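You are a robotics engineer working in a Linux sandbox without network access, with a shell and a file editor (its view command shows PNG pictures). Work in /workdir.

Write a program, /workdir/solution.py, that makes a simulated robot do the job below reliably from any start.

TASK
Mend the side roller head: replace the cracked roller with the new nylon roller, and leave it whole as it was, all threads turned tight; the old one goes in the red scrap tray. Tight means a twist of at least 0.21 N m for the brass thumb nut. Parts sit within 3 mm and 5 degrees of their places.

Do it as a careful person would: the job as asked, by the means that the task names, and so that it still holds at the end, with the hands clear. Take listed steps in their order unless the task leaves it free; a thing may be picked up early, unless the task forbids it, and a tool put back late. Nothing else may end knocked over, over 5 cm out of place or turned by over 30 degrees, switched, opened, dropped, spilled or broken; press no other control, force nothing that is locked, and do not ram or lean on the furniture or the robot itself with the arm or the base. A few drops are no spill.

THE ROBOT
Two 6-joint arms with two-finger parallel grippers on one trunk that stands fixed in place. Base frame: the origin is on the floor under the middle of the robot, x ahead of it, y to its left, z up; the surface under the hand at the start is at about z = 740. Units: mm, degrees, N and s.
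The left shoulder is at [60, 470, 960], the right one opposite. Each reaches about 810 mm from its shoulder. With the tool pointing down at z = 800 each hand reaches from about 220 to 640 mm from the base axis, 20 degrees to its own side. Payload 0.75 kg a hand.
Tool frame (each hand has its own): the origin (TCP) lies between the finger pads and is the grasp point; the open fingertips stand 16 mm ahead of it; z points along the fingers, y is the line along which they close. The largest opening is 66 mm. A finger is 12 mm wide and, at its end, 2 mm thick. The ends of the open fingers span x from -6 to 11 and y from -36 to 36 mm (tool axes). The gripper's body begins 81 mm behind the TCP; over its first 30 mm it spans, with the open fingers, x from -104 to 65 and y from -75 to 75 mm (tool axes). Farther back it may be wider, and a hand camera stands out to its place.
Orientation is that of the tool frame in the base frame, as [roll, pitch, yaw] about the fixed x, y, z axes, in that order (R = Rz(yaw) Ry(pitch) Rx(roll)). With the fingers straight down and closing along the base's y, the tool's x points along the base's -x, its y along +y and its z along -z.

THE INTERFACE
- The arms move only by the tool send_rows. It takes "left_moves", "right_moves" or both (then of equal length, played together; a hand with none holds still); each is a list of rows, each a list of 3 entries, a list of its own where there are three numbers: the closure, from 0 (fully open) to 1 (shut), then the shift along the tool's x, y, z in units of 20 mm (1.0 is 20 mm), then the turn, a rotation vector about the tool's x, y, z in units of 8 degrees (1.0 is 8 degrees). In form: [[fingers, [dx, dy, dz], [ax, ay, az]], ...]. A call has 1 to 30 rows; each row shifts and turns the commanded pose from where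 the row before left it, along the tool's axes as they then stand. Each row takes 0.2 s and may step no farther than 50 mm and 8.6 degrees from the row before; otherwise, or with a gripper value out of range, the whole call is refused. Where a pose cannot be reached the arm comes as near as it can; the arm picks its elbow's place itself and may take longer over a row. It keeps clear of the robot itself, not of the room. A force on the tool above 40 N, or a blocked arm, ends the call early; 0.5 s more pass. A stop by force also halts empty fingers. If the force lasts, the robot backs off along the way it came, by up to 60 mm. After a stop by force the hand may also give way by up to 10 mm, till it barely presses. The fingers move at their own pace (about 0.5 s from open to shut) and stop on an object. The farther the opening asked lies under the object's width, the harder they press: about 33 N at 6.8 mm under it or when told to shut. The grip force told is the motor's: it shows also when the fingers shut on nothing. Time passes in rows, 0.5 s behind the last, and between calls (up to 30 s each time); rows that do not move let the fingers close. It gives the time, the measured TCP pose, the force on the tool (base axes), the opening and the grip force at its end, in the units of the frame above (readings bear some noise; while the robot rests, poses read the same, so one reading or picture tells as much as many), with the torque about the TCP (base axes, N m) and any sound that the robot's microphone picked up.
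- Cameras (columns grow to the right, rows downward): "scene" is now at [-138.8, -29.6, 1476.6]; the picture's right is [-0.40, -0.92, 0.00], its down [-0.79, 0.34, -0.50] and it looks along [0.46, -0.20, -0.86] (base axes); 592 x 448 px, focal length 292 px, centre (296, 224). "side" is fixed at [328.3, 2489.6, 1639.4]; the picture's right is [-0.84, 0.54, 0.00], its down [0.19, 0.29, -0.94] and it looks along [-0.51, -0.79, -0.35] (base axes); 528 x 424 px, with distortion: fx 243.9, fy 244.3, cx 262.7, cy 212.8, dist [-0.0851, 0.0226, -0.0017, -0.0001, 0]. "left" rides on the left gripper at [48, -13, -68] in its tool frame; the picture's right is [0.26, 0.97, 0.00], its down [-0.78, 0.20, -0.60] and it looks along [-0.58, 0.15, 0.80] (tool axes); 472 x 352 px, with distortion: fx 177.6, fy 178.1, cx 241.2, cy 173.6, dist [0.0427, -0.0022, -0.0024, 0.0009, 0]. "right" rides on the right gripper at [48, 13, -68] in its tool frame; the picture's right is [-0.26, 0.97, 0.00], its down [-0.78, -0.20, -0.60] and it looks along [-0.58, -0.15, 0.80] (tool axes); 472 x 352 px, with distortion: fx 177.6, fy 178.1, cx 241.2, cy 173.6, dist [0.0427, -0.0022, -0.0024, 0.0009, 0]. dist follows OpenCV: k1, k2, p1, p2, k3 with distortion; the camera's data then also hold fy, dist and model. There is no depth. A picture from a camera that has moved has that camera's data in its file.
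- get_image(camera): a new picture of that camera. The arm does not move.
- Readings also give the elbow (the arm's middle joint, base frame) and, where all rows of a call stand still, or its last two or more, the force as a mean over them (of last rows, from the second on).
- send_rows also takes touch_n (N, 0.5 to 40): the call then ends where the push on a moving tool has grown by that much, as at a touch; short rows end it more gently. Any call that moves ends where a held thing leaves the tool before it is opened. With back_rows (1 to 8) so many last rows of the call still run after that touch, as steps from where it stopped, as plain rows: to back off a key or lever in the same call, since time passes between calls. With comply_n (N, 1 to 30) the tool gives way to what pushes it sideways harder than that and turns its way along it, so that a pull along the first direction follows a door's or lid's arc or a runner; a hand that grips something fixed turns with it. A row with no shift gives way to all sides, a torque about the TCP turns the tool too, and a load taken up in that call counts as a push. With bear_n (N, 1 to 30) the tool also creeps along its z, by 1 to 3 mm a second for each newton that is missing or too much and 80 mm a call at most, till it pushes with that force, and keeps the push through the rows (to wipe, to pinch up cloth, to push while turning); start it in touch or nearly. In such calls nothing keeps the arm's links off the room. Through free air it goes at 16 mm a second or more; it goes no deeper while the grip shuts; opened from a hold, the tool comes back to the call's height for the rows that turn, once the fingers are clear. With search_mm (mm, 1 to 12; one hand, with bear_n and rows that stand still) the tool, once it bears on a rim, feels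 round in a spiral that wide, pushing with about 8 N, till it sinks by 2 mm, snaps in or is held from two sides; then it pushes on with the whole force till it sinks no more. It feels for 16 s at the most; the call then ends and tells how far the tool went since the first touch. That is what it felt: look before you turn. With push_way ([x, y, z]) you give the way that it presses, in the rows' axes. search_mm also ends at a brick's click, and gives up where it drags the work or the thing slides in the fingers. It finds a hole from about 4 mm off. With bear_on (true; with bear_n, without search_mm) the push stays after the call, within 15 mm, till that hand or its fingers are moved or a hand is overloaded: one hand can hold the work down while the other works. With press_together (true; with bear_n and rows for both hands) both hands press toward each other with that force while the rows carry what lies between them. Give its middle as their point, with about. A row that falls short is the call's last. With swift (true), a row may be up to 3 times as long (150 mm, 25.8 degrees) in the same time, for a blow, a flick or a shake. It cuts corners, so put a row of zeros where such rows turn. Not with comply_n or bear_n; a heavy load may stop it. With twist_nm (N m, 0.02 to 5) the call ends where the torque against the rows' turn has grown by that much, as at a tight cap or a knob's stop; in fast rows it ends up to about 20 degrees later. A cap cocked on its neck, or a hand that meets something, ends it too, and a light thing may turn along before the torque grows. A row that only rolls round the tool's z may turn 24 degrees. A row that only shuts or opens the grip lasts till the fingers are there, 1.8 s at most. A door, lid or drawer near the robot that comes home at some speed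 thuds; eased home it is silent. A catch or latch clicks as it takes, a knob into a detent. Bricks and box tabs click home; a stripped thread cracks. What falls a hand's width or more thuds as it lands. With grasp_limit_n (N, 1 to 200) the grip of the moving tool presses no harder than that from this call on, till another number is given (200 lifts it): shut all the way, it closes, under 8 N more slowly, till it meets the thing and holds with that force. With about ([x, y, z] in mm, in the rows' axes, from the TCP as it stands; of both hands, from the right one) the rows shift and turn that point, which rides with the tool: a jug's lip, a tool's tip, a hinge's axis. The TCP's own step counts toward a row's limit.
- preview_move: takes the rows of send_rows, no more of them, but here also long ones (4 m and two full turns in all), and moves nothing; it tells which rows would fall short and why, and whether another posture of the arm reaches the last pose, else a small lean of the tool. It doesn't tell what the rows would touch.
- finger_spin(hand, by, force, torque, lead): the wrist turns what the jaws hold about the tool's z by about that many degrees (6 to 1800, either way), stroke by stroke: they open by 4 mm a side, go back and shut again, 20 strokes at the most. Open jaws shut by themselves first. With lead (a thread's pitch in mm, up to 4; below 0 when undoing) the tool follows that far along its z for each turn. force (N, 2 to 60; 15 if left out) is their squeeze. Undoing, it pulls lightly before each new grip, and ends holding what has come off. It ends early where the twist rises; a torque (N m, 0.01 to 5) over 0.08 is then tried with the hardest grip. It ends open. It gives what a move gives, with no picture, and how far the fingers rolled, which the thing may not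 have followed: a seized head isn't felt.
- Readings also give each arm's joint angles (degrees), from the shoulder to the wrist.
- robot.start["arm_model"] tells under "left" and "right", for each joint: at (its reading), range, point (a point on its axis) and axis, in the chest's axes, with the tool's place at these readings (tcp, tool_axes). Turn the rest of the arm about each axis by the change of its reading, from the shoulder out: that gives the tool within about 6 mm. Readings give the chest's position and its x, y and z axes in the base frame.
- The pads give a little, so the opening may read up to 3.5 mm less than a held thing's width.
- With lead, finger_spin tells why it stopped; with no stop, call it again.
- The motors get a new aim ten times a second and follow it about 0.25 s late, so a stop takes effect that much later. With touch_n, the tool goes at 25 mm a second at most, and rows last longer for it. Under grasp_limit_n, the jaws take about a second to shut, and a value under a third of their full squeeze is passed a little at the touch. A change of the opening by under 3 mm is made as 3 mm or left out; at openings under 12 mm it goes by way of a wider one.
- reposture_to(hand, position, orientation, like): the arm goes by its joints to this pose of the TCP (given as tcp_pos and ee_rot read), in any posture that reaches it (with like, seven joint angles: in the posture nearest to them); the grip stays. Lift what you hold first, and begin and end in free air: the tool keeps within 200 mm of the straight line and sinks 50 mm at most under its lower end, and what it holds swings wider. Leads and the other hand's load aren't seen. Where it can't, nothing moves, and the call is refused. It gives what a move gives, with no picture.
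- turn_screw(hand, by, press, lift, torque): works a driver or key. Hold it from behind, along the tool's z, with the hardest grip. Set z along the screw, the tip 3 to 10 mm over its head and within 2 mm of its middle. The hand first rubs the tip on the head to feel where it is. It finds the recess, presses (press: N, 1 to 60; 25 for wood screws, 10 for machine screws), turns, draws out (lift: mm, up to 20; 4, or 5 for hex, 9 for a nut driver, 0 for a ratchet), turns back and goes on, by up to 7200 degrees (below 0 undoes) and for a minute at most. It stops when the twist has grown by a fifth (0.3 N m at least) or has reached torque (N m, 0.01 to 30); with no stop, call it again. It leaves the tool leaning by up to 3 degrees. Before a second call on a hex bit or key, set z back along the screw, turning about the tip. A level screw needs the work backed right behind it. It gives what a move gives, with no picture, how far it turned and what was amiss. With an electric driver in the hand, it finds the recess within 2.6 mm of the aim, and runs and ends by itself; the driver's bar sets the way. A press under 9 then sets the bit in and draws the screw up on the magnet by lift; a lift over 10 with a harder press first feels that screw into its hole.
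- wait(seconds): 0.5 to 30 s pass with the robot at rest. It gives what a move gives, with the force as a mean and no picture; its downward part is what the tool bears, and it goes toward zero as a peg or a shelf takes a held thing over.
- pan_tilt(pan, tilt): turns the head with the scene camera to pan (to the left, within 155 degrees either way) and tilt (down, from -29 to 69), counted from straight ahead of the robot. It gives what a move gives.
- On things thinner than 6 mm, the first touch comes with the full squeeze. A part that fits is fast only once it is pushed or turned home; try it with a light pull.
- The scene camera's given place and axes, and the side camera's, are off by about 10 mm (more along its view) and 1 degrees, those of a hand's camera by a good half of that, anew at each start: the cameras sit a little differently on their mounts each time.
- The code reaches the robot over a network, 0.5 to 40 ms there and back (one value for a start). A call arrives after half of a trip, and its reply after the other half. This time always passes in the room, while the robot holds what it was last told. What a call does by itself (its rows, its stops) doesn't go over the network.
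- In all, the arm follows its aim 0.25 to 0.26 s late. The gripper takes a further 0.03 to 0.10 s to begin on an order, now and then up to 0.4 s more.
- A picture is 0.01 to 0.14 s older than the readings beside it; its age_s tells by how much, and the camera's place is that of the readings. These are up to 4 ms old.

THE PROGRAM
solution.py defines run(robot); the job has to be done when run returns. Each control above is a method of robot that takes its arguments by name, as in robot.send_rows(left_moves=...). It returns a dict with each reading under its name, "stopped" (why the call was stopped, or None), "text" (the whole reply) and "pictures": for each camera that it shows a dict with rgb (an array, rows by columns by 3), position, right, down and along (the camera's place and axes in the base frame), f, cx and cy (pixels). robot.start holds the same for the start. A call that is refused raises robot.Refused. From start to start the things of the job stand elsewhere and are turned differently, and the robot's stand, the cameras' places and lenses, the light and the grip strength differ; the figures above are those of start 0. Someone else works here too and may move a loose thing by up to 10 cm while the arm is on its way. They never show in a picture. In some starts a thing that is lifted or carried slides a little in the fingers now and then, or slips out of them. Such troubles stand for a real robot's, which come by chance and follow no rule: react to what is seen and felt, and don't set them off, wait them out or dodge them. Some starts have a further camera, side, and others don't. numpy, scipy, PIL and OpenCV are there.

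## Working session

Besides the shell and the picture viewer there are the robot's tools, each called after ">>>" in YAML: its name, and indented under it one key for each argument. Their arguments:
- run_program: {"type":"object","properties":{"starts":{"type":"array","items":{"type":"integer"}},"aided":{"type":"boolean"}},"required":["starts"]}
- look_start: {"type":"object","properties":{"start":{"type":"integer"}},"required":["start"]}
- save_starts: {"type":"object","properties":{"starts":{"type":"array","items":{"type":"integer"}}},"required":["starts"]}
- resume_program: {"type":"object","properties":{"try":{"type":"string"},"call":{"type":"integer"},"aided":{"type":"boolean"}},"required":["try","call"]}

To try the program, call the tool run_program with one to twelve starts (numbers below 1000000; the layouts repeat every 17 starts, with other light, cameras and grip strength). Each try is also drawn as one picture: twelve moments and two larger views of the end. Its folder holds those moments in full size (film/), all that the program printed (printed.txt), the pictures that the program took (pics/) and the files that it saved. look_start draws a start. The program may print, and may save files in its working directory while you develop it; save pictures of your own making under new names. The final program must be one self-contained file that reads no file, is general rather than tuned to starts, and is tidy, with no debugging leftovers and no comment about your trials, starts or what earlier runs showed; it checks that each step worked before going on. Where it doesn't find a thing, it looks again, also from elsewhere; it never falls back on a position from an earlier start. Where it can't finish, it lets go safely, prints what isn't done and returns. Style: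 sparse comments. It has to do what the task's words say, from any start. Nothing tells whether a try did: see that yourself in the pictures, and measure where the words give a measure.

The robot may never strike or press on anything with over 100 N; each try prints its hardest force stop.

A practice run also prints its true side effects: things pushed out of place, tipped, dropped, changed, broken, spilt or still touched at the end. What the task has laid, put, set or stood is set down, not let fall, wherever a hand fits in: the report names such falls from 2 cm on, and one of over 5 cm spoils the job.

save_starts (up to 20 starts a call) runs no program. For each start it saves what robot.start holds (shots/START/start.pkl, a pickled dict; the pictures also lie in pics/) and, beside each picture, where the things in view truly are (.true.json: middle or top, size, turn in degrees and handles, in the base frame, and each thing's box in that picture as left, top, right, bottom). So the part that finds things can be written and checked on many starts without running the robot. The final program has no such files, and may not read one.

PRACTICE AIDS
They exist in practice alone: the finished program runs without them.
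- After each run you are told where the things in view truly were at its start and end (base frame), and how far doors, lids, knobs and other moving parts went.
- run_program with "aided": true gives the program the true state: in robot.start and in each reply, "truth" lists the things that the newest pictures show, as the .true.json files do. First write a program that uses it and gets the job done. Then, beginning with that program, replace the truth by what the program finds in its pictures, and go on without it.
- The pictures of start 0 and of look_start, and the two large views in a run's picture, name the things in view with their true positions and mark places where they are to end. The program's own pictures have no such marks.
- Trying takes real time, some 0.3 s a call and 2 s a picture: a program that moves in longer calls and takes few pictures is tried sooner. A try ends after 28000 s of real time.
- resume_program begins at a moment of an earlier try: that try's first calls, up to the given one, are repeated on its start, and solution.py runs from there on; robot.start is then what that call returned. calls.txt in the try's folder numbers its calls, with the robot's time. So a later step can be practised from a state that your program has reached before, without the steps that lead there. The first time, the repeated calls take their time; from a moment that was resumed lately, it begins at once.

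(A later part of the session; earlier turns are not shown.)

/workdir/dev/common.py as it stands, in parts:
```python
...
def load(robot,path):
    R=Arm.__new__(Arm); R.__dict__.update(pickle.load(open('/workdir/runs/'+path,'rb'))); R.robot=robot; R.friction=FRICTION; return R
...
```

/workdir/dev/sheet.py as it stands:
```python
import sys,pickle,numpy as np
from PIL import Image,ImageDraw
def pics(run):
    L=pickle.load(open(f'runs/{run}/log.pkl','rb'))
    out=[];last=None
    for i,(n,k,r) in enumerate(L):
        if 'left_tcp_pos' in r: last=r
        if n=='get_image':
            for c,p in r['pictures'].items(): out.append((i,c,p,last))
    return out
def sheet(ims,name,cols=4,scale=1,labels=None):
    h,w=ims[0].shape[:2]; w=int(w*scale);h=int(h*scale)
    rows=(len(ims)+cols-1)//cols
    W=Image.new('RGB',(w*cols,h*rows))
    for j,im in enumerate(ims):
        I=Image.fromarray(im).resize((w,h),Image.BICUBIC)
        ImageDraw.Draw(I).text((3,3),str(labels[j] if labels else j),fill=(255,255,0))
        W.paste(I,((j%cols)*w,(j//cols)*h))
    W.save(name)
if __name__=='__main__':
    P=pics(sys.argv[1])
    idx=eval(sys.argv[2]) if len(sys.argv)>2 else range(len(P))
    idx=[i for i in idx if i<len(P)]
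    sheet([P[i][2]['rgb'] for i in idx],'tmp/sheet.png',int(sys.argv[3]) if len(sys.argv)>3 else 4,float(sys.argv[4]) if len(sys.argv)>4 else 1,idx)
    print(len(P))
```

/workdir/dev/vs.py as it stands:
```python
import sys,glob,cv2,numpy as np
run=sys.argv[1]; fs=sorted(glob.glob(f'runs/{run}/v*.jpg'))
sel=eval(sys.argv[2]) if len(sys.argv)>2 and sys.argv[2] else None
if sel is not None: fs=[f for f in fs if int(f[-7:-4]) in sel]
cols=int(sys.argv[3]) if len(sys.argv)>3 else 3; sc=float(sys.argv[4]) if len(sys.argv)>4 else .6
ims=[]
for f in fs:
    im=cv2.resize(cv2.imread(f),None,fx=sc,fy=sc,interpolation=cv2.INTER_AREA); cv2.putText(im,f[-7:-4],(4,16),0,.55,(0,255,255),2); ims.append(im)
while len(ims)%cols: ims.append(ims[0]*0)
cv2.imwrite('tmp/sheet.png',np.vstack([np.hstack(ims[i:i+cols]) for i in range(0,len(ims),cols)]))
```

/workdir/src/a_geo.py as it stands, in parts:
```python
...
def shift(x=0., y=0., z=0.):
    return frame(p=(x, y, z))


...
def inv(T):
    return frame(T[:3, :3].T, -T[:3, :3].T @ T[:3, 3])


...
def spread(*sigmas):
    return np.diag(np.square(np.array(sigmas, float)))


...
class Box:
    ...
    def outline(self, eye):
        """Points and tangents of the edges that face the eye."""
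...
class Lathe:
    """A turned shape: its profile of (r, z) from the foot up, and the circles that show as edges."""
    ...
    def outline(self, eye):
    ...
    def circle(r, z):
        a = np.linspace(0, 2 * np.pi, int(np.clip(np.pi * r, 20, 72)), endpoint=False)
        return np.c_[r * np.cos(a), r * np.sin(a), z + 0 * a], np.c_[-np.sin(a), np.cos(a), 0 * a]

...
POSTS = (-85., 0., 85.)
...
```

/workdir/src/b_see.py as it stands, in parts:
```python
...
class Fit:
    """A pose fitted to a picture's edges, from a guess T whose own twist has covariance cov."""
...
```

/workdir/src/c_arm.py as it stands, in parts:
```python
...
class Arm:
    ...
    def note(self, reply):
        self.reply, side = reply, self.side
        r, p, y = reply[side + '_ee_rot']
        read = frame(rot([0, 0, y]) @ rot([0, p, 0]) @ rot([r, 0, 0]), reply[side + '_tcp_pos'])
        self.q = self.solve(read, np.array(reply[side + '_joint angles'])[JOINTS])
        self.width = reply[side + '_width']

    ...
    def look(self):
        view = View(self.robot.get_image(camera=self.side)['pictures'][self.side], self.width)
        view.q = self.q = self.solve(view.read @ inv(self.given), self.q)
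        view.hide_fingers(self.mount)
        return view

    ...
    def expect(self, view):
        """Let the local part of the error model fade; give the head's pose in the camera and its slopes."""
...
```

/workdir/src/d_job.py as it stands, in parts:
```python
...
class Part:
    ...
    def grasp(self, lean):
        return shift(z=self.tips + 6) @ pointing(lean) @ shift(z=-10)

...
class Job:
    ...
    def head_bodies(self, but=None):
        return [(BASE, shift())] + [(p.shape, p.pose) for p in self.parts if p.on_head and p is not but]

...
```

```bash
cd /workdir; cut -c1-250 runs/019_start0/out.txt | grep -v ' stroke ' | sed -n '14,200p'
```

```text
[67 t=261 r=191] set_down R [-130. -120.    0.] -> True tcp[-132.3 -122.6   65.7] w49.2 F[0.0, -0.5, -1.9] tw-0.02
[67 t=261 r=191] ===== checkpoint 4 call 127
[67 t=261 r=191] ===== take off the tie bar
[70 t=265 r=194]  observe R -> view head q0.93 n523 x[-0.2 -0.1  1.4  0.   0.  -0.2]
[72 t=266 r=195]  observe R -> view head q0.92 n421 x[ 0.1  0.5  0.1  0.1 -0.  -0.1]
[77 t=271 r=197]  glide [  0.   -1.2 113.9] -> True tcp[ -0.1  -1.7 113.4] w49.2 F[2.2, 1.1, 0.5] tw0.00
[77 t=271 r=197] reach_for R tie bar [  0.   -1.2 113.9] 119 -> None tcp[ -0.1  -1.7 113.4] w49.2 F[2.2, 1.1, 0.5] tw0.00
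[78 t=272 r=198] clasp R tie bar [ 0.  0. 93.] -> True tcp[ -0.7  -2.2 112.5] w27.8 load[-0.  0. 93.] tilt[0. 0.] yaw-90.00 F[-2.2, -3.2, -0.3] tw-0.01
[81 t=275 r=203]  observe R -> view(free) part q0.94 n99 x[ 0.6 -0.6 -0.5  0.5 -3.  -0.7] | head q0.89 n88 x[-0.4  0.1  0.1  0.   0.1  0. ] | head q0.89 n88 x[-0.4  0.1  0.1  0.   0.1  0. ]
[81 t=275 r=203] draw_off R tie bar -> None tcp[ -0.4  -2.8 154.3] w27.8 load[ -0.4  -1.3 134.3] tilt[-3.2 -0.5] yaw-90.11 F[4.3, 3.9, -1.6] tw0.03
[83 t=280 r=208]  observe R -> view part q0.93 n99 x[ 0.3  0.  -0.3 -0.1  0.2 -0. ] | head q0.77 n515 x[ 1.5  0.3  0.7  0.1 -0.1 -0.1]
[85 t=283 r=211]       NOTE {'stopped in row 5 (right hand)': "the force on the tool changed by as much as was asked; the commanded pose now lies on the row's line, as far along as the tool got"} 
[85 t=283 r=211]  lower R [-145. -300.    0.] 4 -> 3.34 tcp[-146.1 -302.3   23.5] w27.8 load[-146.4 -300.     3.3] tilt[-0.   0.3] yaw-89.97 F[0.1, 1.6, 1.4] tw-0.01
[86 t=284 r=211]  let_go R [-146.4 -300.     3.3] -> None tcp[-146.2 -302.4   23.5] w47.8 F[0.1, 0.1, -0.6] tw-0.05
[87 t=285 r=212] set_down R [-145. -300.    0.] -> True tcp[-148.7 -303.1   65.6] w47.8 F[-1.0, 0.5, -1.7] tw0.00
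[87 t=285 r=212] ===== checkpoint 5 call 147
[87 t=285 r=212] ===== take off the steel roller
[90 t=291 r=215]  observe R -> view head q0.84 n620 x[-0.2 -0.6  0.6 -0.1  0.  -0. ]
[92 t=292 r=217]  observe R -> view head q0.78 n558 x[-0.6 -0.1 -1.1 -0.   0.1 -0. ]
[97 t=297 r=219]  glide [-0.6 -0.7 93. ] -> True tcp[-1.7 -1.3 90.5] w65.8 F[1.6, 2.9, 0.8] tw0.02
[97 t=297 r=219] reach_for R steel roller [-0.6 -0.7 93. ] 105 -> None tcp[-1.7 -1.3 90.5] w65.8 F[1.6, 2.9, 0.8] tw0.02
[98 t=298 r=221] clasp R steel roller [ 0.  0. 64.] -> True tcp[-1.7 -1.7 90.5] w44.5 load[ 0.  0. 64.] tilt[-0. -0.] F[-2.2, -2.7, 0.2] tw-0.03
[101 t=302 r=226]  observe R -> view head q0.79 n370 x[ 0.2 -0.   0.8 -0.  -0.   0.1] | part q0.70 n108 x[-1.3 -0.5  1.2 -0.9  5.1  0. ]
[101 t=302 r=226] draw_off R steel roller -> None tcp[ -2.1  -2.1 146.3] w44.2 load[  0.    0.8 120.9] tilt[ 4.3 -2.6] F[0.1, -0.1, -4.1] tw0.05
[103 t=304 r=229]  observe R -> view head q0.70 n216 x[ 0.  -1.2 -0.2  0.   0.  -0.1] | part q0.69 n108 x[-0.  -0.   0.  -0.2  0.2  0. ]
[105 t=308 r=232]       NOTE {'stopped in row 6 (right hand)': "the force on the tool changed by as much as was asked; the commanded pose now lies on the row's line, as far along as the tool got"} 
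[105 t=308 r=232]  lower R [-145.  -20.    0.] 4 -> 1.86 tcp[-145.4  -21.8   27.4] w44.2 load[-145.3  -20.4    1.9] tilt[0.  0.2] F[-0.4, -0.7, -0.8] tw0.03
[106 t=309 r=233]  let_go R [-145.3  -20.4    1.9] -> None tcp[-145.3  -21.6   27.4] w65.2 F[0.9, 1.5, -0.2] tw0.01
[107 t=310 r=233] set_down R [-145.  -20.    0.] -> True tcp[-147.5  -24.    65.6] w65.2 F[-0.3, 0.5, -2.2] tw-0.01
[107 t=310 r=233] ===== checkpoint 6 call 167
[107 t=310 r=233] ===== put the cracked roller in the scrap tray
[110 t=314 r=236]  observe R -> view head q0.84 n592 x[ 0.  -0.3  0.6 -0.  -0.  -0. ]
[112 t=315 r=237]  observe R -> view head q0.72 n532 x[-0.2  0.2  0.1 -0.   0.   0. ]
[117 t=321 r=239]  glide [-0.7 -0.8 66.9] -> True tcp[-1.5 -1.4 65.5] w62.2 F[1.8, 2.5, 0.0] tw0.00
[117 t=321 r=239] reach_for R cracked roller [-0.7 -0.8 66.9] 105 -> None tcp[-1.5 -1.4 65.5] w62.2 F[1.8, 2.5, 0.0] tw0.00
[118 t=322 r=240] clasp R cracked roller [ 0.  0. 24.] -> True tcp[-1.6 -1.5 65. ] w40.2 load[-0. -0. 24.] tilt[ 0. -0.] F[3.0, 3.1, 6.8] tw0.00
[121 t=326 r=245]  observe R -> view head q0.86 n219 x[-0.2 -0.1  0.3 -0.   0.  -0. ] | part q0.59 n115 x[-0.4 -0.3 -0.6 -0.9  0.9 -0. ]
[121 t=326 r=245] draw_off R cracked roller -> None tcp[ -1.8  -1.8 159.9] w40.0 load[ -0.4   0.  118.2] tilt[1.1 0.3] F[0.7, 1.9, -2.9] tw0.01
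[123 t=330 r=249]  observe R -> view head q0.78 n595 x[ 1.5 -0.3  0.4  0.1 -0.1 -0.2] | part q0.56 n114 x[ 0.  -0.2 -0.  -0.7 -0.5 -0. ]
[123 t=330 r=249] find_tray R -> None [  10.  -276.8    0. ]
[125 t=332 r=252]  observe R -> view(free) part q0.59 n115 x[ 0.1  0.2 -0.2  0.5 -1.4  0. ]
[127 t=335 r=254]       NOTE {'stopped in row 5 (right hand)': "the force on the tool changed by as much as was asked; the commanded pose now lies on the row's line, as far along as the tool got"} 
[127 t=335 r=254]  lower R [  10.  -276.8    4. ] 4 -> 2.16 tcp[   7.  -275.8   48. ] w40.0 load[  10.  -275.1    6.2] tilt[0.3 0.1] F[-0.3, -0.3, 2.1] tw0.03
[128 t=336 r=255]  let_go R [  10.  -275.1    6.2] -> None tcp[   6.9 -276.1   48.1] w62.0 F[1.4, 1.1, -0.5] tw-0.05
[129 t=337 r=256] set_down R [  10.  -276.8    4. ] -> True tcp[   3.4 -276.6   89.9] w62.0 F[0.3, 0.1, -2.1] tw0.03
[129 t=337 r=256] ===== checkpoint 7 call 189
[129 t=337 r=256] ===== fit the new roller
[131 t=341 r=258] observe R -> view head q0.75 n446 x[-0.5  2.3  0.6  0.1 -0.   0.3]
[131 t=341 r=258] spot R view new nylon roller 250 -> True [-106.9   72.9    2.1] part q0.82 n159 x[-0.7  0.6  2.1  0.8 -0.5 -0. ]
[131 t=341 r=258] plan_pick R new nylon roller 6 -> ([-106.9   72.9    2.1] 8) tcp[-120.8   41.4  153. ] w62.0 F[-2.3, -4.2, -0.3] tw-0.00
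[134 t=344 r=260] observe R -> view head q0.78 n501 x[ 1.1 -1.2  0.3 -0.2 -0.1  0. ]
[134 t=344 r=260] spot R view new nylon roller 0 -> True [-107.2   72.5    2.3] part q0.85 n157 x[-0.3 -0.4  2.3  0.4 -0.6  0. ]
[138 t=349 r=262] glide [-108.3   71.7   45.2] -> True tcp[-108.8   71.7   45.8] w62.0 F[0.2, -0.1, 0.3] tw-0.01
[139 t=350 r=264] clasp R new nylon roller [-107.2   72.5    2.3] -> True tcp[-108.3   71.    45.7] w38.5 load[-107.2   72.5    2.3] tilt[-0. -0.] F[-0.7, -1.0, 0.4] tw-0.02
[141 t=351 r=266] observe R -> view part q0.81 n115 x[ 0.2  0.4 -0.8  0.   0.7  0. ] | head q0.74 n327 x[ 0.4  0.2  1.1  0.  -0.1  0. ]
[143 t=354 r=269]  observe R -> view head q0.90 n272 x[ 1.3 -1.9  0.4 -0.3 -0.   0.2] | part q0.81 n115 x[ 0.  -0.  -0.  -0.  -0.1  0. ]
[145 t=355 r=271]  observe R -> view part q0.79 n115 x[ 0. -0.  0.  0.  0.  0.] | head q0.64 n264 x[-1.5  0.4 -0.8  0.   0.2 -0. ]
[150 t=360 r=276]  glide [ -0.5  -1.  149.2] 4 -> True tcp[ -0.7  -0.1 152.1] w38.5 load[  0.4   0.6 107.9] tilt[-0.3 -0.8] F[-0.1, 0.1, 0.8] tw0.01
[151 t=362 r=278]       NOTE {'stopped in row 7 (right hand)': "the force on the tool changed by as much as was asked; the commanded pose now lies on the row's line, as far along as the tool got"} 
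[152 t=363 r=279]       NOTE {'stopped in row 2 (right hand)': "the force on the tool changed by as much as was asked; the commanded pose now lies on the row's line, as far along as the tool got"} 
[152 t=363 r=279]  lower R [ 0.  0. 24.] -> 68.13 tcp[ -2.4  -0.7 136.3] w38.5 load[-1.4 -0.  92.1] tilt[-0.4 -0.6] F[-1.0, -1.2, -0.4] tw-0.01
[153 t=374 r=293]       NOTE {'the right tool went since the first touch': [0.3, -0.2, -36.5], 'stopped in row 5 (right hand)': 'it sank and bears again, or is held from two sides; the commanded pose is now the measured one'} tcp[-1.7 -1.4 69.6] w38.
[154 t=375 r=294]       NOTE {'stopped in row 3 (right hand)': "the force on the tool changed by as much as was asked; the commanded pose now lies on the row's line, as far along as the tool got"} 
[154 t=375 r=294]  lower R [ 0.  0. 24.] -> 1.41 tcp[-1.6 -1.3 69.6] w38.5 load[-1.2 -0.7 25.4] tilt[-0.4  0. ] F[-2.4, -1.9, 1.7] tw-0.01
[154 t=375 r=294] slip_on R new nylon roller 24.00 -> None tcp[-1.6 -1.3 69.6] w38.5 load[-1.2 -0.7 25.4] tilt[-0.4  0. ] F[-2.4, -1.9, 1.7] tw-0.01
[155 t=376 r=295] let_go R [ 0.  0. 24.] True -> None tcp[-1.6 -1.4 69.6] w61.5 F[0.8, 0.4, 0.4] tw-0.04
[156 t=379 r=296] ===== checkpoint 8 call 216
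[156 t=379 r=296] ===== refit the steel roller
[158 t=380 r=298] observe R -> view head q0.78 n885 x[-2.7 -1.1  1.3  0.1 -0.   0. ]
[158 t=380 r=298] spot R view steel roller 250 -> True [-144.7  -20.     1.1] part q0.68 n149 x[-0.5  0.5  1.1 -0.1 -0.1  0. ]
[158 t=380 r=298] plan_pick R steel roller 5 -> ([-144.7  -20.     1.1] 5) tcp[-155.6  -42.5  161.4] w61.5 F[2.8, 4.9, -0.8] tw-0.02
[161 t=383 r=299] observe R -> view head q0.82 n201 x[ 0.6 -0.6  1.4  0.1 -0.1 -0. ]
[161 t=383 r=299] spot R view steel roller 0 -> True [-144.6  -19.9    0.7] part q0.76 n142 x[-0.2  0.1  0.7  0.  -0.   0. ]
[167 t=389 r=302] glide [-144.7  -20.7   29.7] -> True tcp[-146.4  -21.5   30. ] w65.5 F[1.7, 1.8, 0.5] tw0.02
[168 t=390 r=303] clasp R steel roller [-144.6  -19.9    0.7] -> True tcp[-145.7  -22.2   29.8] w44.2 load[-144.6  -19.9    0.7] tilt[-0.  0.] F[-1.7, -0.4, 2.1] tw-0.02
[170 t=391 r=305] observe R -> view(free) head q0.88 n97 x[ 0.2 -0.5  0.8  0.  -0.1 -0.1] | head q0.88 n97 x[ 0.2 -0.5  0.8  0.  -0.1 -0.1] | part q0.57 n115 x[ 0.9 -0.7 -0.1 -0.2  0.3 -0. ]
[172 t=394 r=308]  observe R -> view head q0.85 n474 x[ 3.3 -1.   0.2 -0.1 -0.4 -0.2] | part q0.57 n115 x[ 0.  -0.1  0.  -0.1 -0.1 -0. ]
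[174 t=395 r=309]  observe R -> view head q0.79 n404 x[-2.7  0.9 -0.2  0.1  0.3  0.2] | part q0.58 n115 x[-0.  -0.  -0.  -0.1  0.1 -0. ]
[180 t=400 r=314]  glide [ -1.1  -0.9 134.2] 4 -> True tcp[ -0.7   0.3 139.1] w44.2 load[  0.6   0.9 109.9] tilt[-0.5 -0.4] F[0.9, 0.8, -1.3] tw0.01
[181 t=403 r=316]       NOTE {'stopped in row 8 (right hand)': "the force on the tool changed by as much as was asked; the commanded pose now lies on the row's line, as far along as the tool got"} 
[182 t=404 r=318]       NOTE {'stopped in row 5 (right hand)': "the force on the tool changed by as much as was asked; the commanded pose now lies on the row's line, as far along as the tool got"} 
[183 t=406 r=319]       NOTE {'stopped in row 4 (right hand)': "the force on the tool changed by as much as was asked; the commanded pose now lies on the row's line, as far along as the tool got"} 
[183 t=406 r=319]  lower R [ 0.  0. 64.] -> 20.39 tcp[ -0.7   0.2 113.5] w44.2 load[ 0.4  0.9 84.4] tilt[-0.3  0.1] F[-0.5, -0.9, -2.4] tw0.03
[184 t=412 r=326]       NOTE {'the right tool went since the first touch': [-0.6, -1.1, -9.2], 'stopped in row 5 (right hand)': 'it sank and bears again, or is held from two sides; the commanded pose is now the measured one'} tcp[ -1.4  -1.  104. ] w
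[185 t=413 r=327]       NOTE {'stopped in row 3 (right hand)': "the force on the tool changed by as much as was asked; the commanded pose now lies on the row's line, as far along as the tool got"} 
[186 t=415 r=329]       NOTE {'stopped in row 4 (right hand)': "the force on the tool changed by as much as was asked; the commanded pose now lies on the row's line, as far along as the tool got"} 
[186 t=415 r=329]  lower R [ 0.  0. 64.] -> 8.72 tcp[ -1.3  -1.1 101.9] w44.2 load[-0.1 -0.1 72.7] tilt[ 0.3 -0.2] F[-1.8, -1.7, 1.1] tw-0.00
[187 t=420 r=335]       NOTE {'the right tool went since the first touch': [0.1, -0.2, -8.4], 'stopped in row 5 (right hand)': 'it sank and bears again, or is held from two sides; the commanded pose is now the measured one'} tcp[-1.4 -1.3 93.5] w44.2
[188 t=422 r=336]       NOTE {'stopped in row 3 (right hand)': "the force on the tool changed by as much as was asked; the commanded pose now lies on the row's line, as far along as the tool got"} 
[188 t=422 r=336]  lower R [ 0.  0. 64.] -> 0.34 tcp[-1.3 -1.3 93.5] w44.2 load[-0.4 -0.4 64.3] tilt[0.  0.3] F[0.4, -1.0, 4.0] tw-0.00
[188 t=422 r=336] slip_on R steel roller 64.00 -> None tcp[-1.3 -1.3 93.5] w44.2 load[-0.4 -0.4 64.3] tilt[0.  0.3] F[0.4, -1.0, 4.0] tw-0.00
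[189 t=423 r=337] let_go R [ 0.  0. 64.] True -> None tcp[-1.3 -1.3 93.4] w65.2 F[1.7, 3.7, -0.8] tw-0.01
[190 t=425 r=338] ===== checkpoint 9 call 250
[190 t=425 r=338] ===== refit the tie bar
[192 t=428 r=340] observe R -> view head q0.84 n497 x[ 0.2 -0.2  0.6  0.1  0.  -0. ]
[192 t=428 r=340] spot R view tie bar 250 -> True [-145.7 -300.6    2. ] part q0.93 n244 x[0.7 0.6 2.  0.4 0.3 0.1]
[192 t=428 r=340] plan_pick R tie bar 8 -> ([-145.7 -300.6    2. ] 8) tcp[-171.4 -311.3  163. ] w65.2 F[2.0, 1.4, -1.1] tw0.01
[195 t=432 r=342] observe R -> view head q0.74 n729 x[ 0.5  1.   2.4  0.1 -0.2 -0. ]
[195 t=432 r=342] spot R view tie bar 0 -> True [-145.3 -300.6    1.6] part q1.00 n116 x[ 0.   0.4  1.6  0.   0.2 -0.2]
[201 t=439 r=346]       NOTE {'right hand out of reach, approached as far as the arm can': "row 2 (row 2: the arm can't take that pose from this posture; short by 7.0 mm and 3.0 degrees)"} 
[203 t=442 r=348] glide [-145.3 -302.    22.5] -> True tcp[-131.8 -298.2   41.2] w47.0 F[4.2, 2.9, 7.8] tw-0.05
[205 t=444 r=350] clasp R tie bar [-145.3 -300.6    1.6] -> False tcp[-131.9 -303.5   40.7] w46.8 F[3.5, -2.6, 14.4] tw0.03
Traceback (most recent call last):
  File "solution.py", line 1268, in wrap
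    body(ROBOT)
    ~~~~^^^^^^^
  File "solution.py", line 1356, in body
    save(job,i); say('=====',name); step()
                                    ~~~~^^
  File "solution.py", line 1227, in <lambda>
    ('refit the tie bar', lambda: self.fit_on(self.bar)),
                                  ~~~~~~~~~~~^^^^^^^^^^
  File "solution.py", line 1195, in fit_on
    self.take(arm, part, self.lean_for(arm, part, self.turned(arm, part, part.seat), part.rim + 26))
    ~~~~~~~~~^^^^^^^^^^^^^^^^^^^^^^^^^^^^^^^^^^^^^^^^^^^^^^^^^^^^^^^^^^^^^^^^^^^^^^^^^^^^^^^^^^^^^^^
  File "solution.py", line 1166, in take
    self.pick_up(arm, part, least)
    ~~~~~~~~~~~~^^^^^^^^^^^^^^^^^^
  File "solution.py", line 1011, in pick_up
    self.locate(arm, part)
    ~~~~~~~~~~~^^^^^^^^^^^
  File "solution.py", line 872, in locate
    self.travel(arm, arm.vantage([x + dx, y + dy, 10], distance, 12))
    ~~~~~~~~~~~^^^^^^^^^^^^^^^^^^^^^^^^^^^^^^^^^^^^^^^^^^^^^^^^^^^^^^
  File "solution.py", line 957, in travel
    if arm.go(*path, goal):
       ~~~~~~^^^^^^^^^^^^^
  File "solution.py", line 616, in go
    return self.follow(poses[1:], **options)
           ~~~~~~~~~~~^^^^^^^^^^^^^^^^^^^^^^
  File "solution.py", line 602, in follow
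    before, q = q, self.joints(pose, q)
                   ~~~~~~~~~~~^^^^^^^^^
  File "solution.py", line 513, in joints
    raise Failed(f'the {self.side} arm does not reach {pose[:3, 3].round()}')
<run_path>.Failed: the right arm does not reach [-149. -306.  153.]
```

```bash
cd /workdir; python - <<'E'
import pickle,numpy as np
np.set_printoptions(precision=1,suppress=True,linewidth=200)
L=pickle.load(open('runs/019_start0/log.pkl','rb'))
print(L[0][2]['arm_model']['right']['range'])
for i in list(range(82,88))+list(range(191,207)):
    n,k,r=L[i]
    if 'right_tcp_pos' in r: print(i,r['right_tcp_pos'],r['right_ee_rot'],r['right_joint angles'],r['right_ft_force'],len(k.get('right_moves',[])))
print(np.array([np.r_[m[1]]*20 for m in L[201][1]['right_moves']]))
E
python dev/vs.py 019_start0 "[90,92,101,110,112,121,123,125,131,134,143,145]" 4 .5; cp tmp/sheet.png tmp/s1.png;  python dev/vs.py 019_start0 "[158,161,170,172,174,192,195,83]" 4 .5
```

```text
[[-175.0, 175.0], [-104.0, 70.0], [0.0, 0.0], [2.0, 178.0], [-175.0, 175.0], [-105.0, 126.0], [-175.0, 175.0]]
82 [309.0, -315.7, 803.0] [-177.9, 10.8, -86.8] [25.6, 8.4, 0.0, 137.7, 18.9, 29.1, -83.6] [1.1, 0.5, -0.6] 19
84 [306.4, -319.6, 769.6] [-179.4, 9.3, -87.4] [25.7, 15.2, 0.0, 137.7, 20.4, 24.3, -85.3] [-1.2, 0.3, -0.2] 4
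85 [305.5, -319.1, 759.2] [-179.6, 9.2, -87.1] [25.8, 17.4, 0.0, 137.7, 22.1, 22.4, -87.4] [0.1, 1.6, 1.4] 6
86 [305.4, -319.2, 759.2] [-179.6, 9.2, -87.0] [25.8, 17.4, 0.0, 137.7, 22.0, 22.4, -87.4] [0.1, 0.1, -0.6] 2
87 [303.0, -320.9, 801.2] [179.9, 8.8, -87.1] [25.9, 8.8, 0.0, 137.3, 15.5, 31.6, -80.2] [-1.0, 0.5, -1.7] 4
191 [280.6, -331.4, 899.8] [-178.5, 14.8, -145.9] [33.1, -18.2, 0.0, 142.9, -1.9, 40.5, 0.4] [2.0, 1.4, -1.1] 15
193 [306.4, -322.9, 798.6] [-179.3, 6.9, -87.7] [26.7, 9.3, 0.0, 136.9, 11.8, 30.8, -75.6] [0.6, 1.1, 1.3] 13
194 [306.2, -323.0, 798.1] [-179.4, 6.9, -87.7] [26.6, 9.4, 0.0, 136.9, 11.8, 30.7, -75.7] [0.2, 0.2, 1.0] 2
196 [304.2, -319.7, 779.4] [-178.8, 7.3, -87.7] [27.4, 12.9, 0.0, 137.8, 13.9, 25.8, -77.1] [0.4, 0.2, 1.8] 3
197 [318.8, -313.8, 777.1] [-171.7, 9.7, -86.3] [27.6, 13.0, 0.0, 140.0, 19.1, 16.4, -83.2] [0.0, -0.3, 1.8] 2
198 [326.4, -310.9, 776.8] [-166.9, 11.3, -85.3] [27.6, 13.0, 0.0, 141.8, 30.2, 10.0, -94.9] [0.5, -0.6, 0.8] 2
199 [332.1, -315.2, 775.6] [-162.5, 11.3, -85.3] [27.6, 13.1, 0.0, 144.0, 52.7, 3.9, -117.4] [-0.9, -0.6, 3.2] 2
200 [325.6, -317.5, 775.5] [-161.9, 12.0, -84.8] [27.5, 12.5, 0.0, 145.8, 83.3, 3.7, -148.5] [2.2, 0.1, 12.4] 2
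201 [321.0, -321.6, 775.3] [-161.6, 10.2, -84.1] [28.3, 11.9, 0.0, 146.8, 79.0, 2.0, -144.6] [5.6, 4.7, 13.1] 2
202 [346.5, -291.1, 800.2] [-143.9, 19.4, -75.2] [27.5, 12.6, 0.0, 150.6, -18.9, -24.1, -50.9] [1.2, -0.2, 1.2] 5
203 [316.6, -310.8, 779.6] [-154.0, 17.9, -81.4] [27.2, 12.4, 0.0, 152.6, -24.6, -17.0, -41.7] [4.2, 2.9, 7.8] 2
204 [308.9, -317.1, 773.6] [-156.1, 16.6, -82.1] [27.2, 12.8, 0.0, 153.1, -24.8, -15.4, -41.6] [0.1, 0.8, 0.1] 2
205 [316.7, -316.1, 779.1] [-154.3, 17.5, -82.1] [26.4, 12.2, 0.0, 152.9, -24.7, -16.5, -41.9] [3.5, -2.6, 14.4] 2
206 [306.1, -317.7, 831.9] [-156.0, 16.6, -82.7] [27.7, -3.9, 0.0, 152.7, -116.7, -6.6, 52.2] [0.1, 0.2, -0.3] 6
[[14.5  5.2 -0.4]
 [-4.7  7.2 -0.1]]
```

View /workdir/tmp/s1.png

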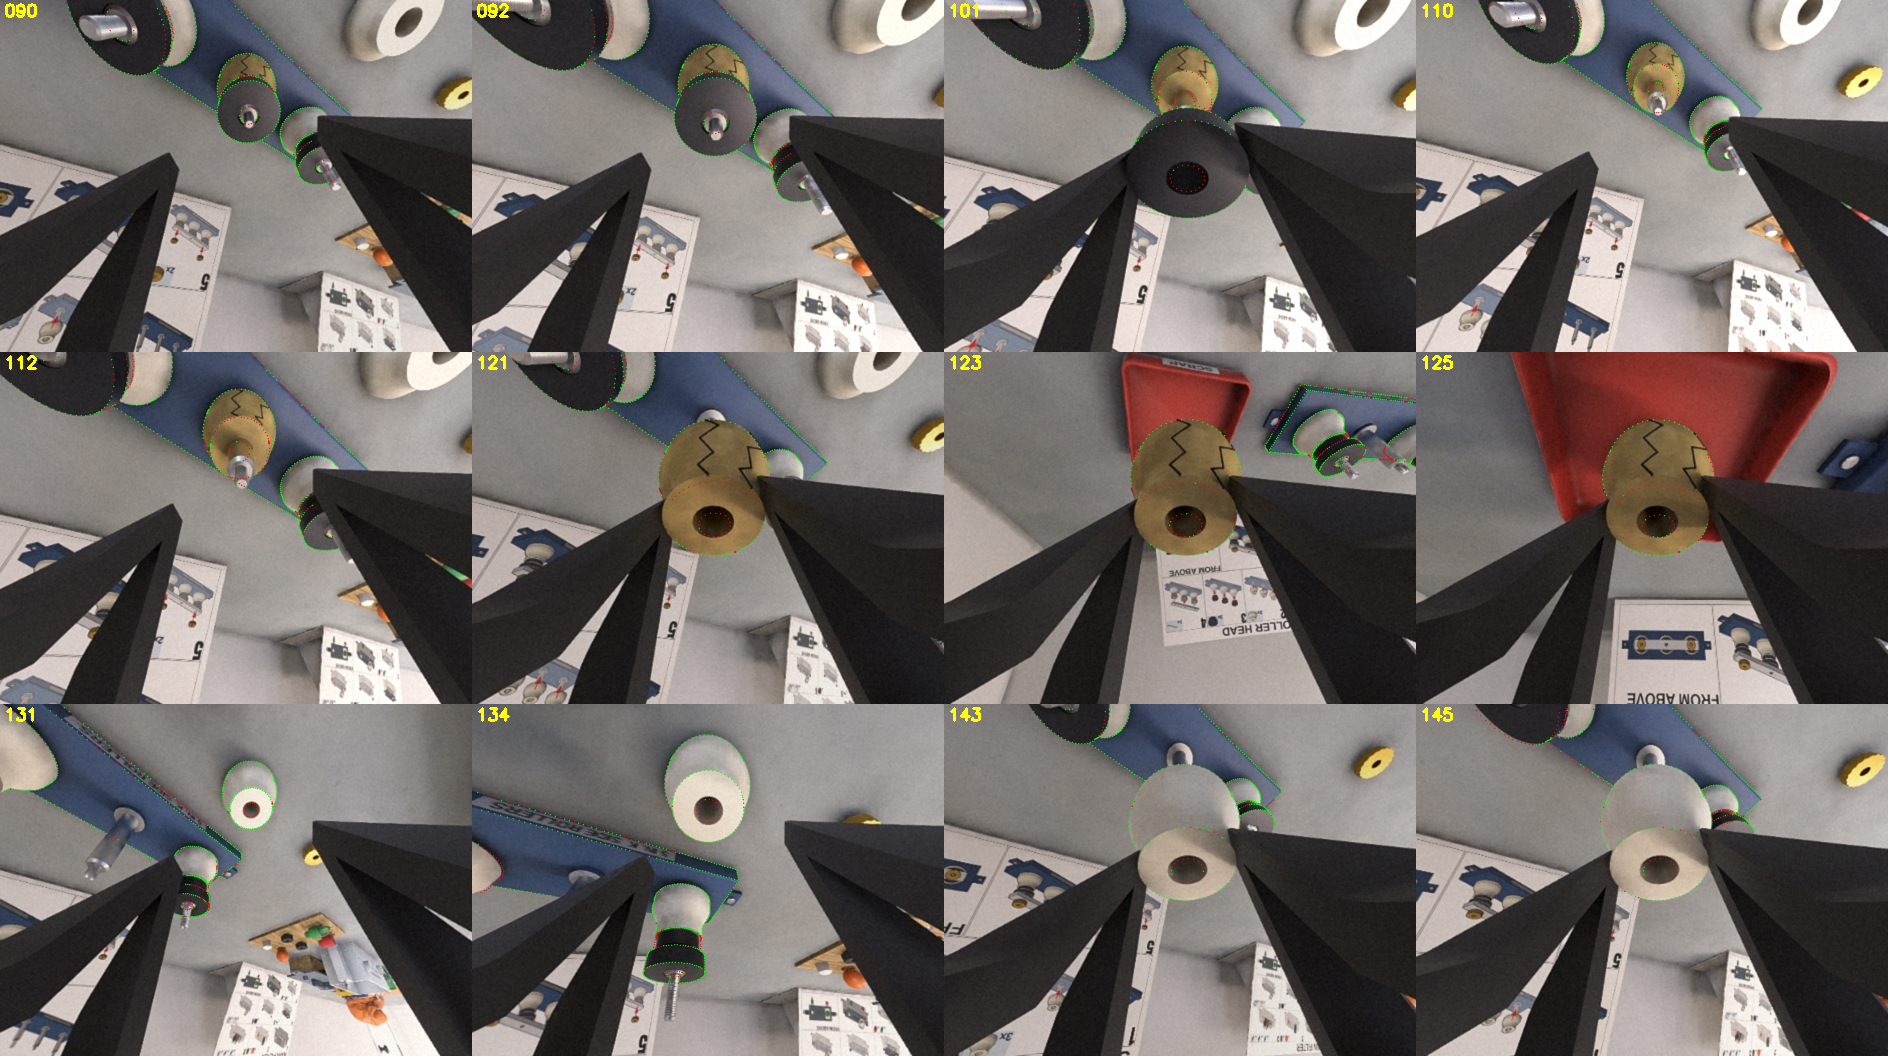

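```bash
cd /workdir; cat > tmp/lib2.py <<'E'
import sys,pickle,types,time,glob,copy
exec(''.join(open(f).read() for f in sorted(glob.glob('/workdir/src/*.py'))))
np.set_printoptions(precision=2,suppress=True,linewidth=200)
sys.path.insert(0,'/workdir/dev')
from sheet import sheet
def load_job(run,i):
    class U(pickle.Unpickler):
        def persistent_load(s,k): return globals()[k]
    return U(open(f'/workdir/runs/{run}/job{i}.pkl','rb')).load()
_L={}
def log(run):
    if run not in _L: _L[run]=pickle.load(open(f'/workdir/runs/{run}/log.pkl','rb'))
    return _L[run]
def view_at(run,n,job):
    L=log(run); name,k,r=L[n]; assert name=='get_image'
    arm=getattr(job,k['camera']); arm.note(next(L[j][2] for j in range(n,-1,-1) if 'left_tcp_pos' in L[j][2]))
    arm.robot=types.SimpleNamespace(get_image=lambda camera:r)
    return arm,arm.look()
def draw(view,uv=None,agrees=None,scale=3,box=None):
    img=cv2.resize(view.rgb,None,fx=scale,fy=scale,interpolation=cv2.INTER_CUBIC)
    if uv is not None:
        for i,(u,v) in enumerate(uv): cv2.circle(img,(int(round((u+.5)*scale-.5)),int(round((v+.5)*scale-.5))),1,(0,255,0) if agrees is None or agrees[i] else (255,0,0),-1)
    if box is not None: img=img[box[1]*scale:box[3]*scale,box[0]*scale:box[2]*scale]
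    return np.ascontiguousarray(img)
E
cat > tmp/post.py <<'E'
exec(open('/workdir/tmp/lib2.py').read())
run='019_start0'; ims=[]
def P(top): return Lathe([(11,0),(11,8),(7,8),(7,77),(4,77),(4,top-16)],[(11,8),(7,77),(4,top-16)])
for n,i,box in ((131,7,(40,60,240,260)),(134,7,(100,140,300,340)),(112,6,(150,20,350,220)),(158,8,(100,50,300,250)),(92,5,(10,0,210,200)),(92,5,(170,20,370,220))):
    j=load_job(run,i); arm,v=view_at(run,n,j); T,A=arm.expect(v)
    f=Fit(v,T,A@arm.cov@A.T*4,j.head_bodies()); print(f.quality)
    b=j.head_bodies()+[(P(119 if y else 105),shift(0,y,16)) for y in POSTS]
    _,uv,_=outline(v,f.T,b); ims.append(draw(v,uv,None,3,box))
sheet(ims,'tmp/sheet.png',3)
for n,i,sh,name in ((143,7,'NYLON','new'),(121,6,'NYLON','old'),(101,5,'STEEL','steel'),(172,8,'STEEL','steel')):
    j=load_job(run,i); arm,v=view_at(run,n,j); part=getattr(j,name); S=part.shape
    for r in (6.5,7,7.25,7.5,7.75,8):
        S2=Lathe(S.profile,S.circles[:-1]+[(r,S.circles[-1][1])])
        f=Fit(v,inv(arm.mount)@inv(part.grasp(5)),spread(3,1,3,2,5,.01),[(S2,shift())],slide=10,reaches=(6,4,3,2,2,2)); print(n,r,round(f.quality,2),f.x)
E
python tmp/post.py
```

```text
0.7623318385650224
0.7896825396825397
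0.7255639097744361
0.7878103837471784
0.7964285714285714
0.7964285714285714
143 6.5 0.74 [ 2.47  0.04 -0.7   0.88 -1.12  0.  ]
143 7 0.78 [ 2.61  0.02 -1.19  0.36 -3.62  0.  ]
143 7.25 0.77 [ 2.61  0.02 -1.18  0.35 -3.62  0.  ]
143 7.5 0.8 [ 2.61  0.02 -1.16  0.34 -3.61  0.  ]
143 7.75 0.91 [ 2.61  0.04 -1.16  0.6  -3.54  0.  ]
143 8 0.96 [ 2.61  0.02 -1.19  0.38 -3.62  0.  ]
121 6.5 0.69 [-0.45 -0.26  1.8  -0.46  2.22 -0.  ]
121 7 0.72 [-0.47 -0.19  1.89  0.04  2.8  -0.  ]
121 7.25 0.73 [-0.46 -0.21  1.88 -0.15  2.63  0.  ]
121 7.5 0.72 [-0.43 -0.26  1.83 -0.41  2.29  0.  ]
121 7.75 0.76 [-0.42 -0.29  1.81 -0.62  2.03 -0.  ]
121 8 0.91 [-0.39 -0.34  2.17 -1.12  2.28 -0.  ]
101 6.5 0.71 [-2.74 -0.41  3.62 -1.12  5.01  0.  ]
101 7 0.7 [-2.74 -0.42  3.62 -1.15  5.02  0.  ]
101 7.25 0.69 [-2.74 -0.41  3.62 -1.14  5.02 -0.  ]
101 7.5 0.68 [-2.74 -0.42  3.62 -1.15  5.02 -0.  ]
101 7.75 0.73 [-2.75 -0.42  3.62 -1.16  5.05  0.  ]
101 8 0.9 [-2.72 -0.4   3.65 -1.07  5.02  0.  ]
172 6.5 0.39 [ 0.02  0.04 -1.68 -0.28 -0.18 -0.  ]
172 7 0.47 [ 0.94 -0.25 -0.9  -0.64 -2.7   0.  ]
172 7.25 0.49 [ 1.05 -0.3  -0.79 -0.78 -2.94  0.  ]
172 7.5 0.55 [ 1.65 -0.63 -0.21 -1.53 -4.32  0.  ]
172 7.75 0.66 [ 1.63 -0.59 -0.23 -1.26 -4.24  0.  ]
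172 8 0.74 [ 1.66 -0.64 -0.18 -1.58 -4.29  0.  ]
```

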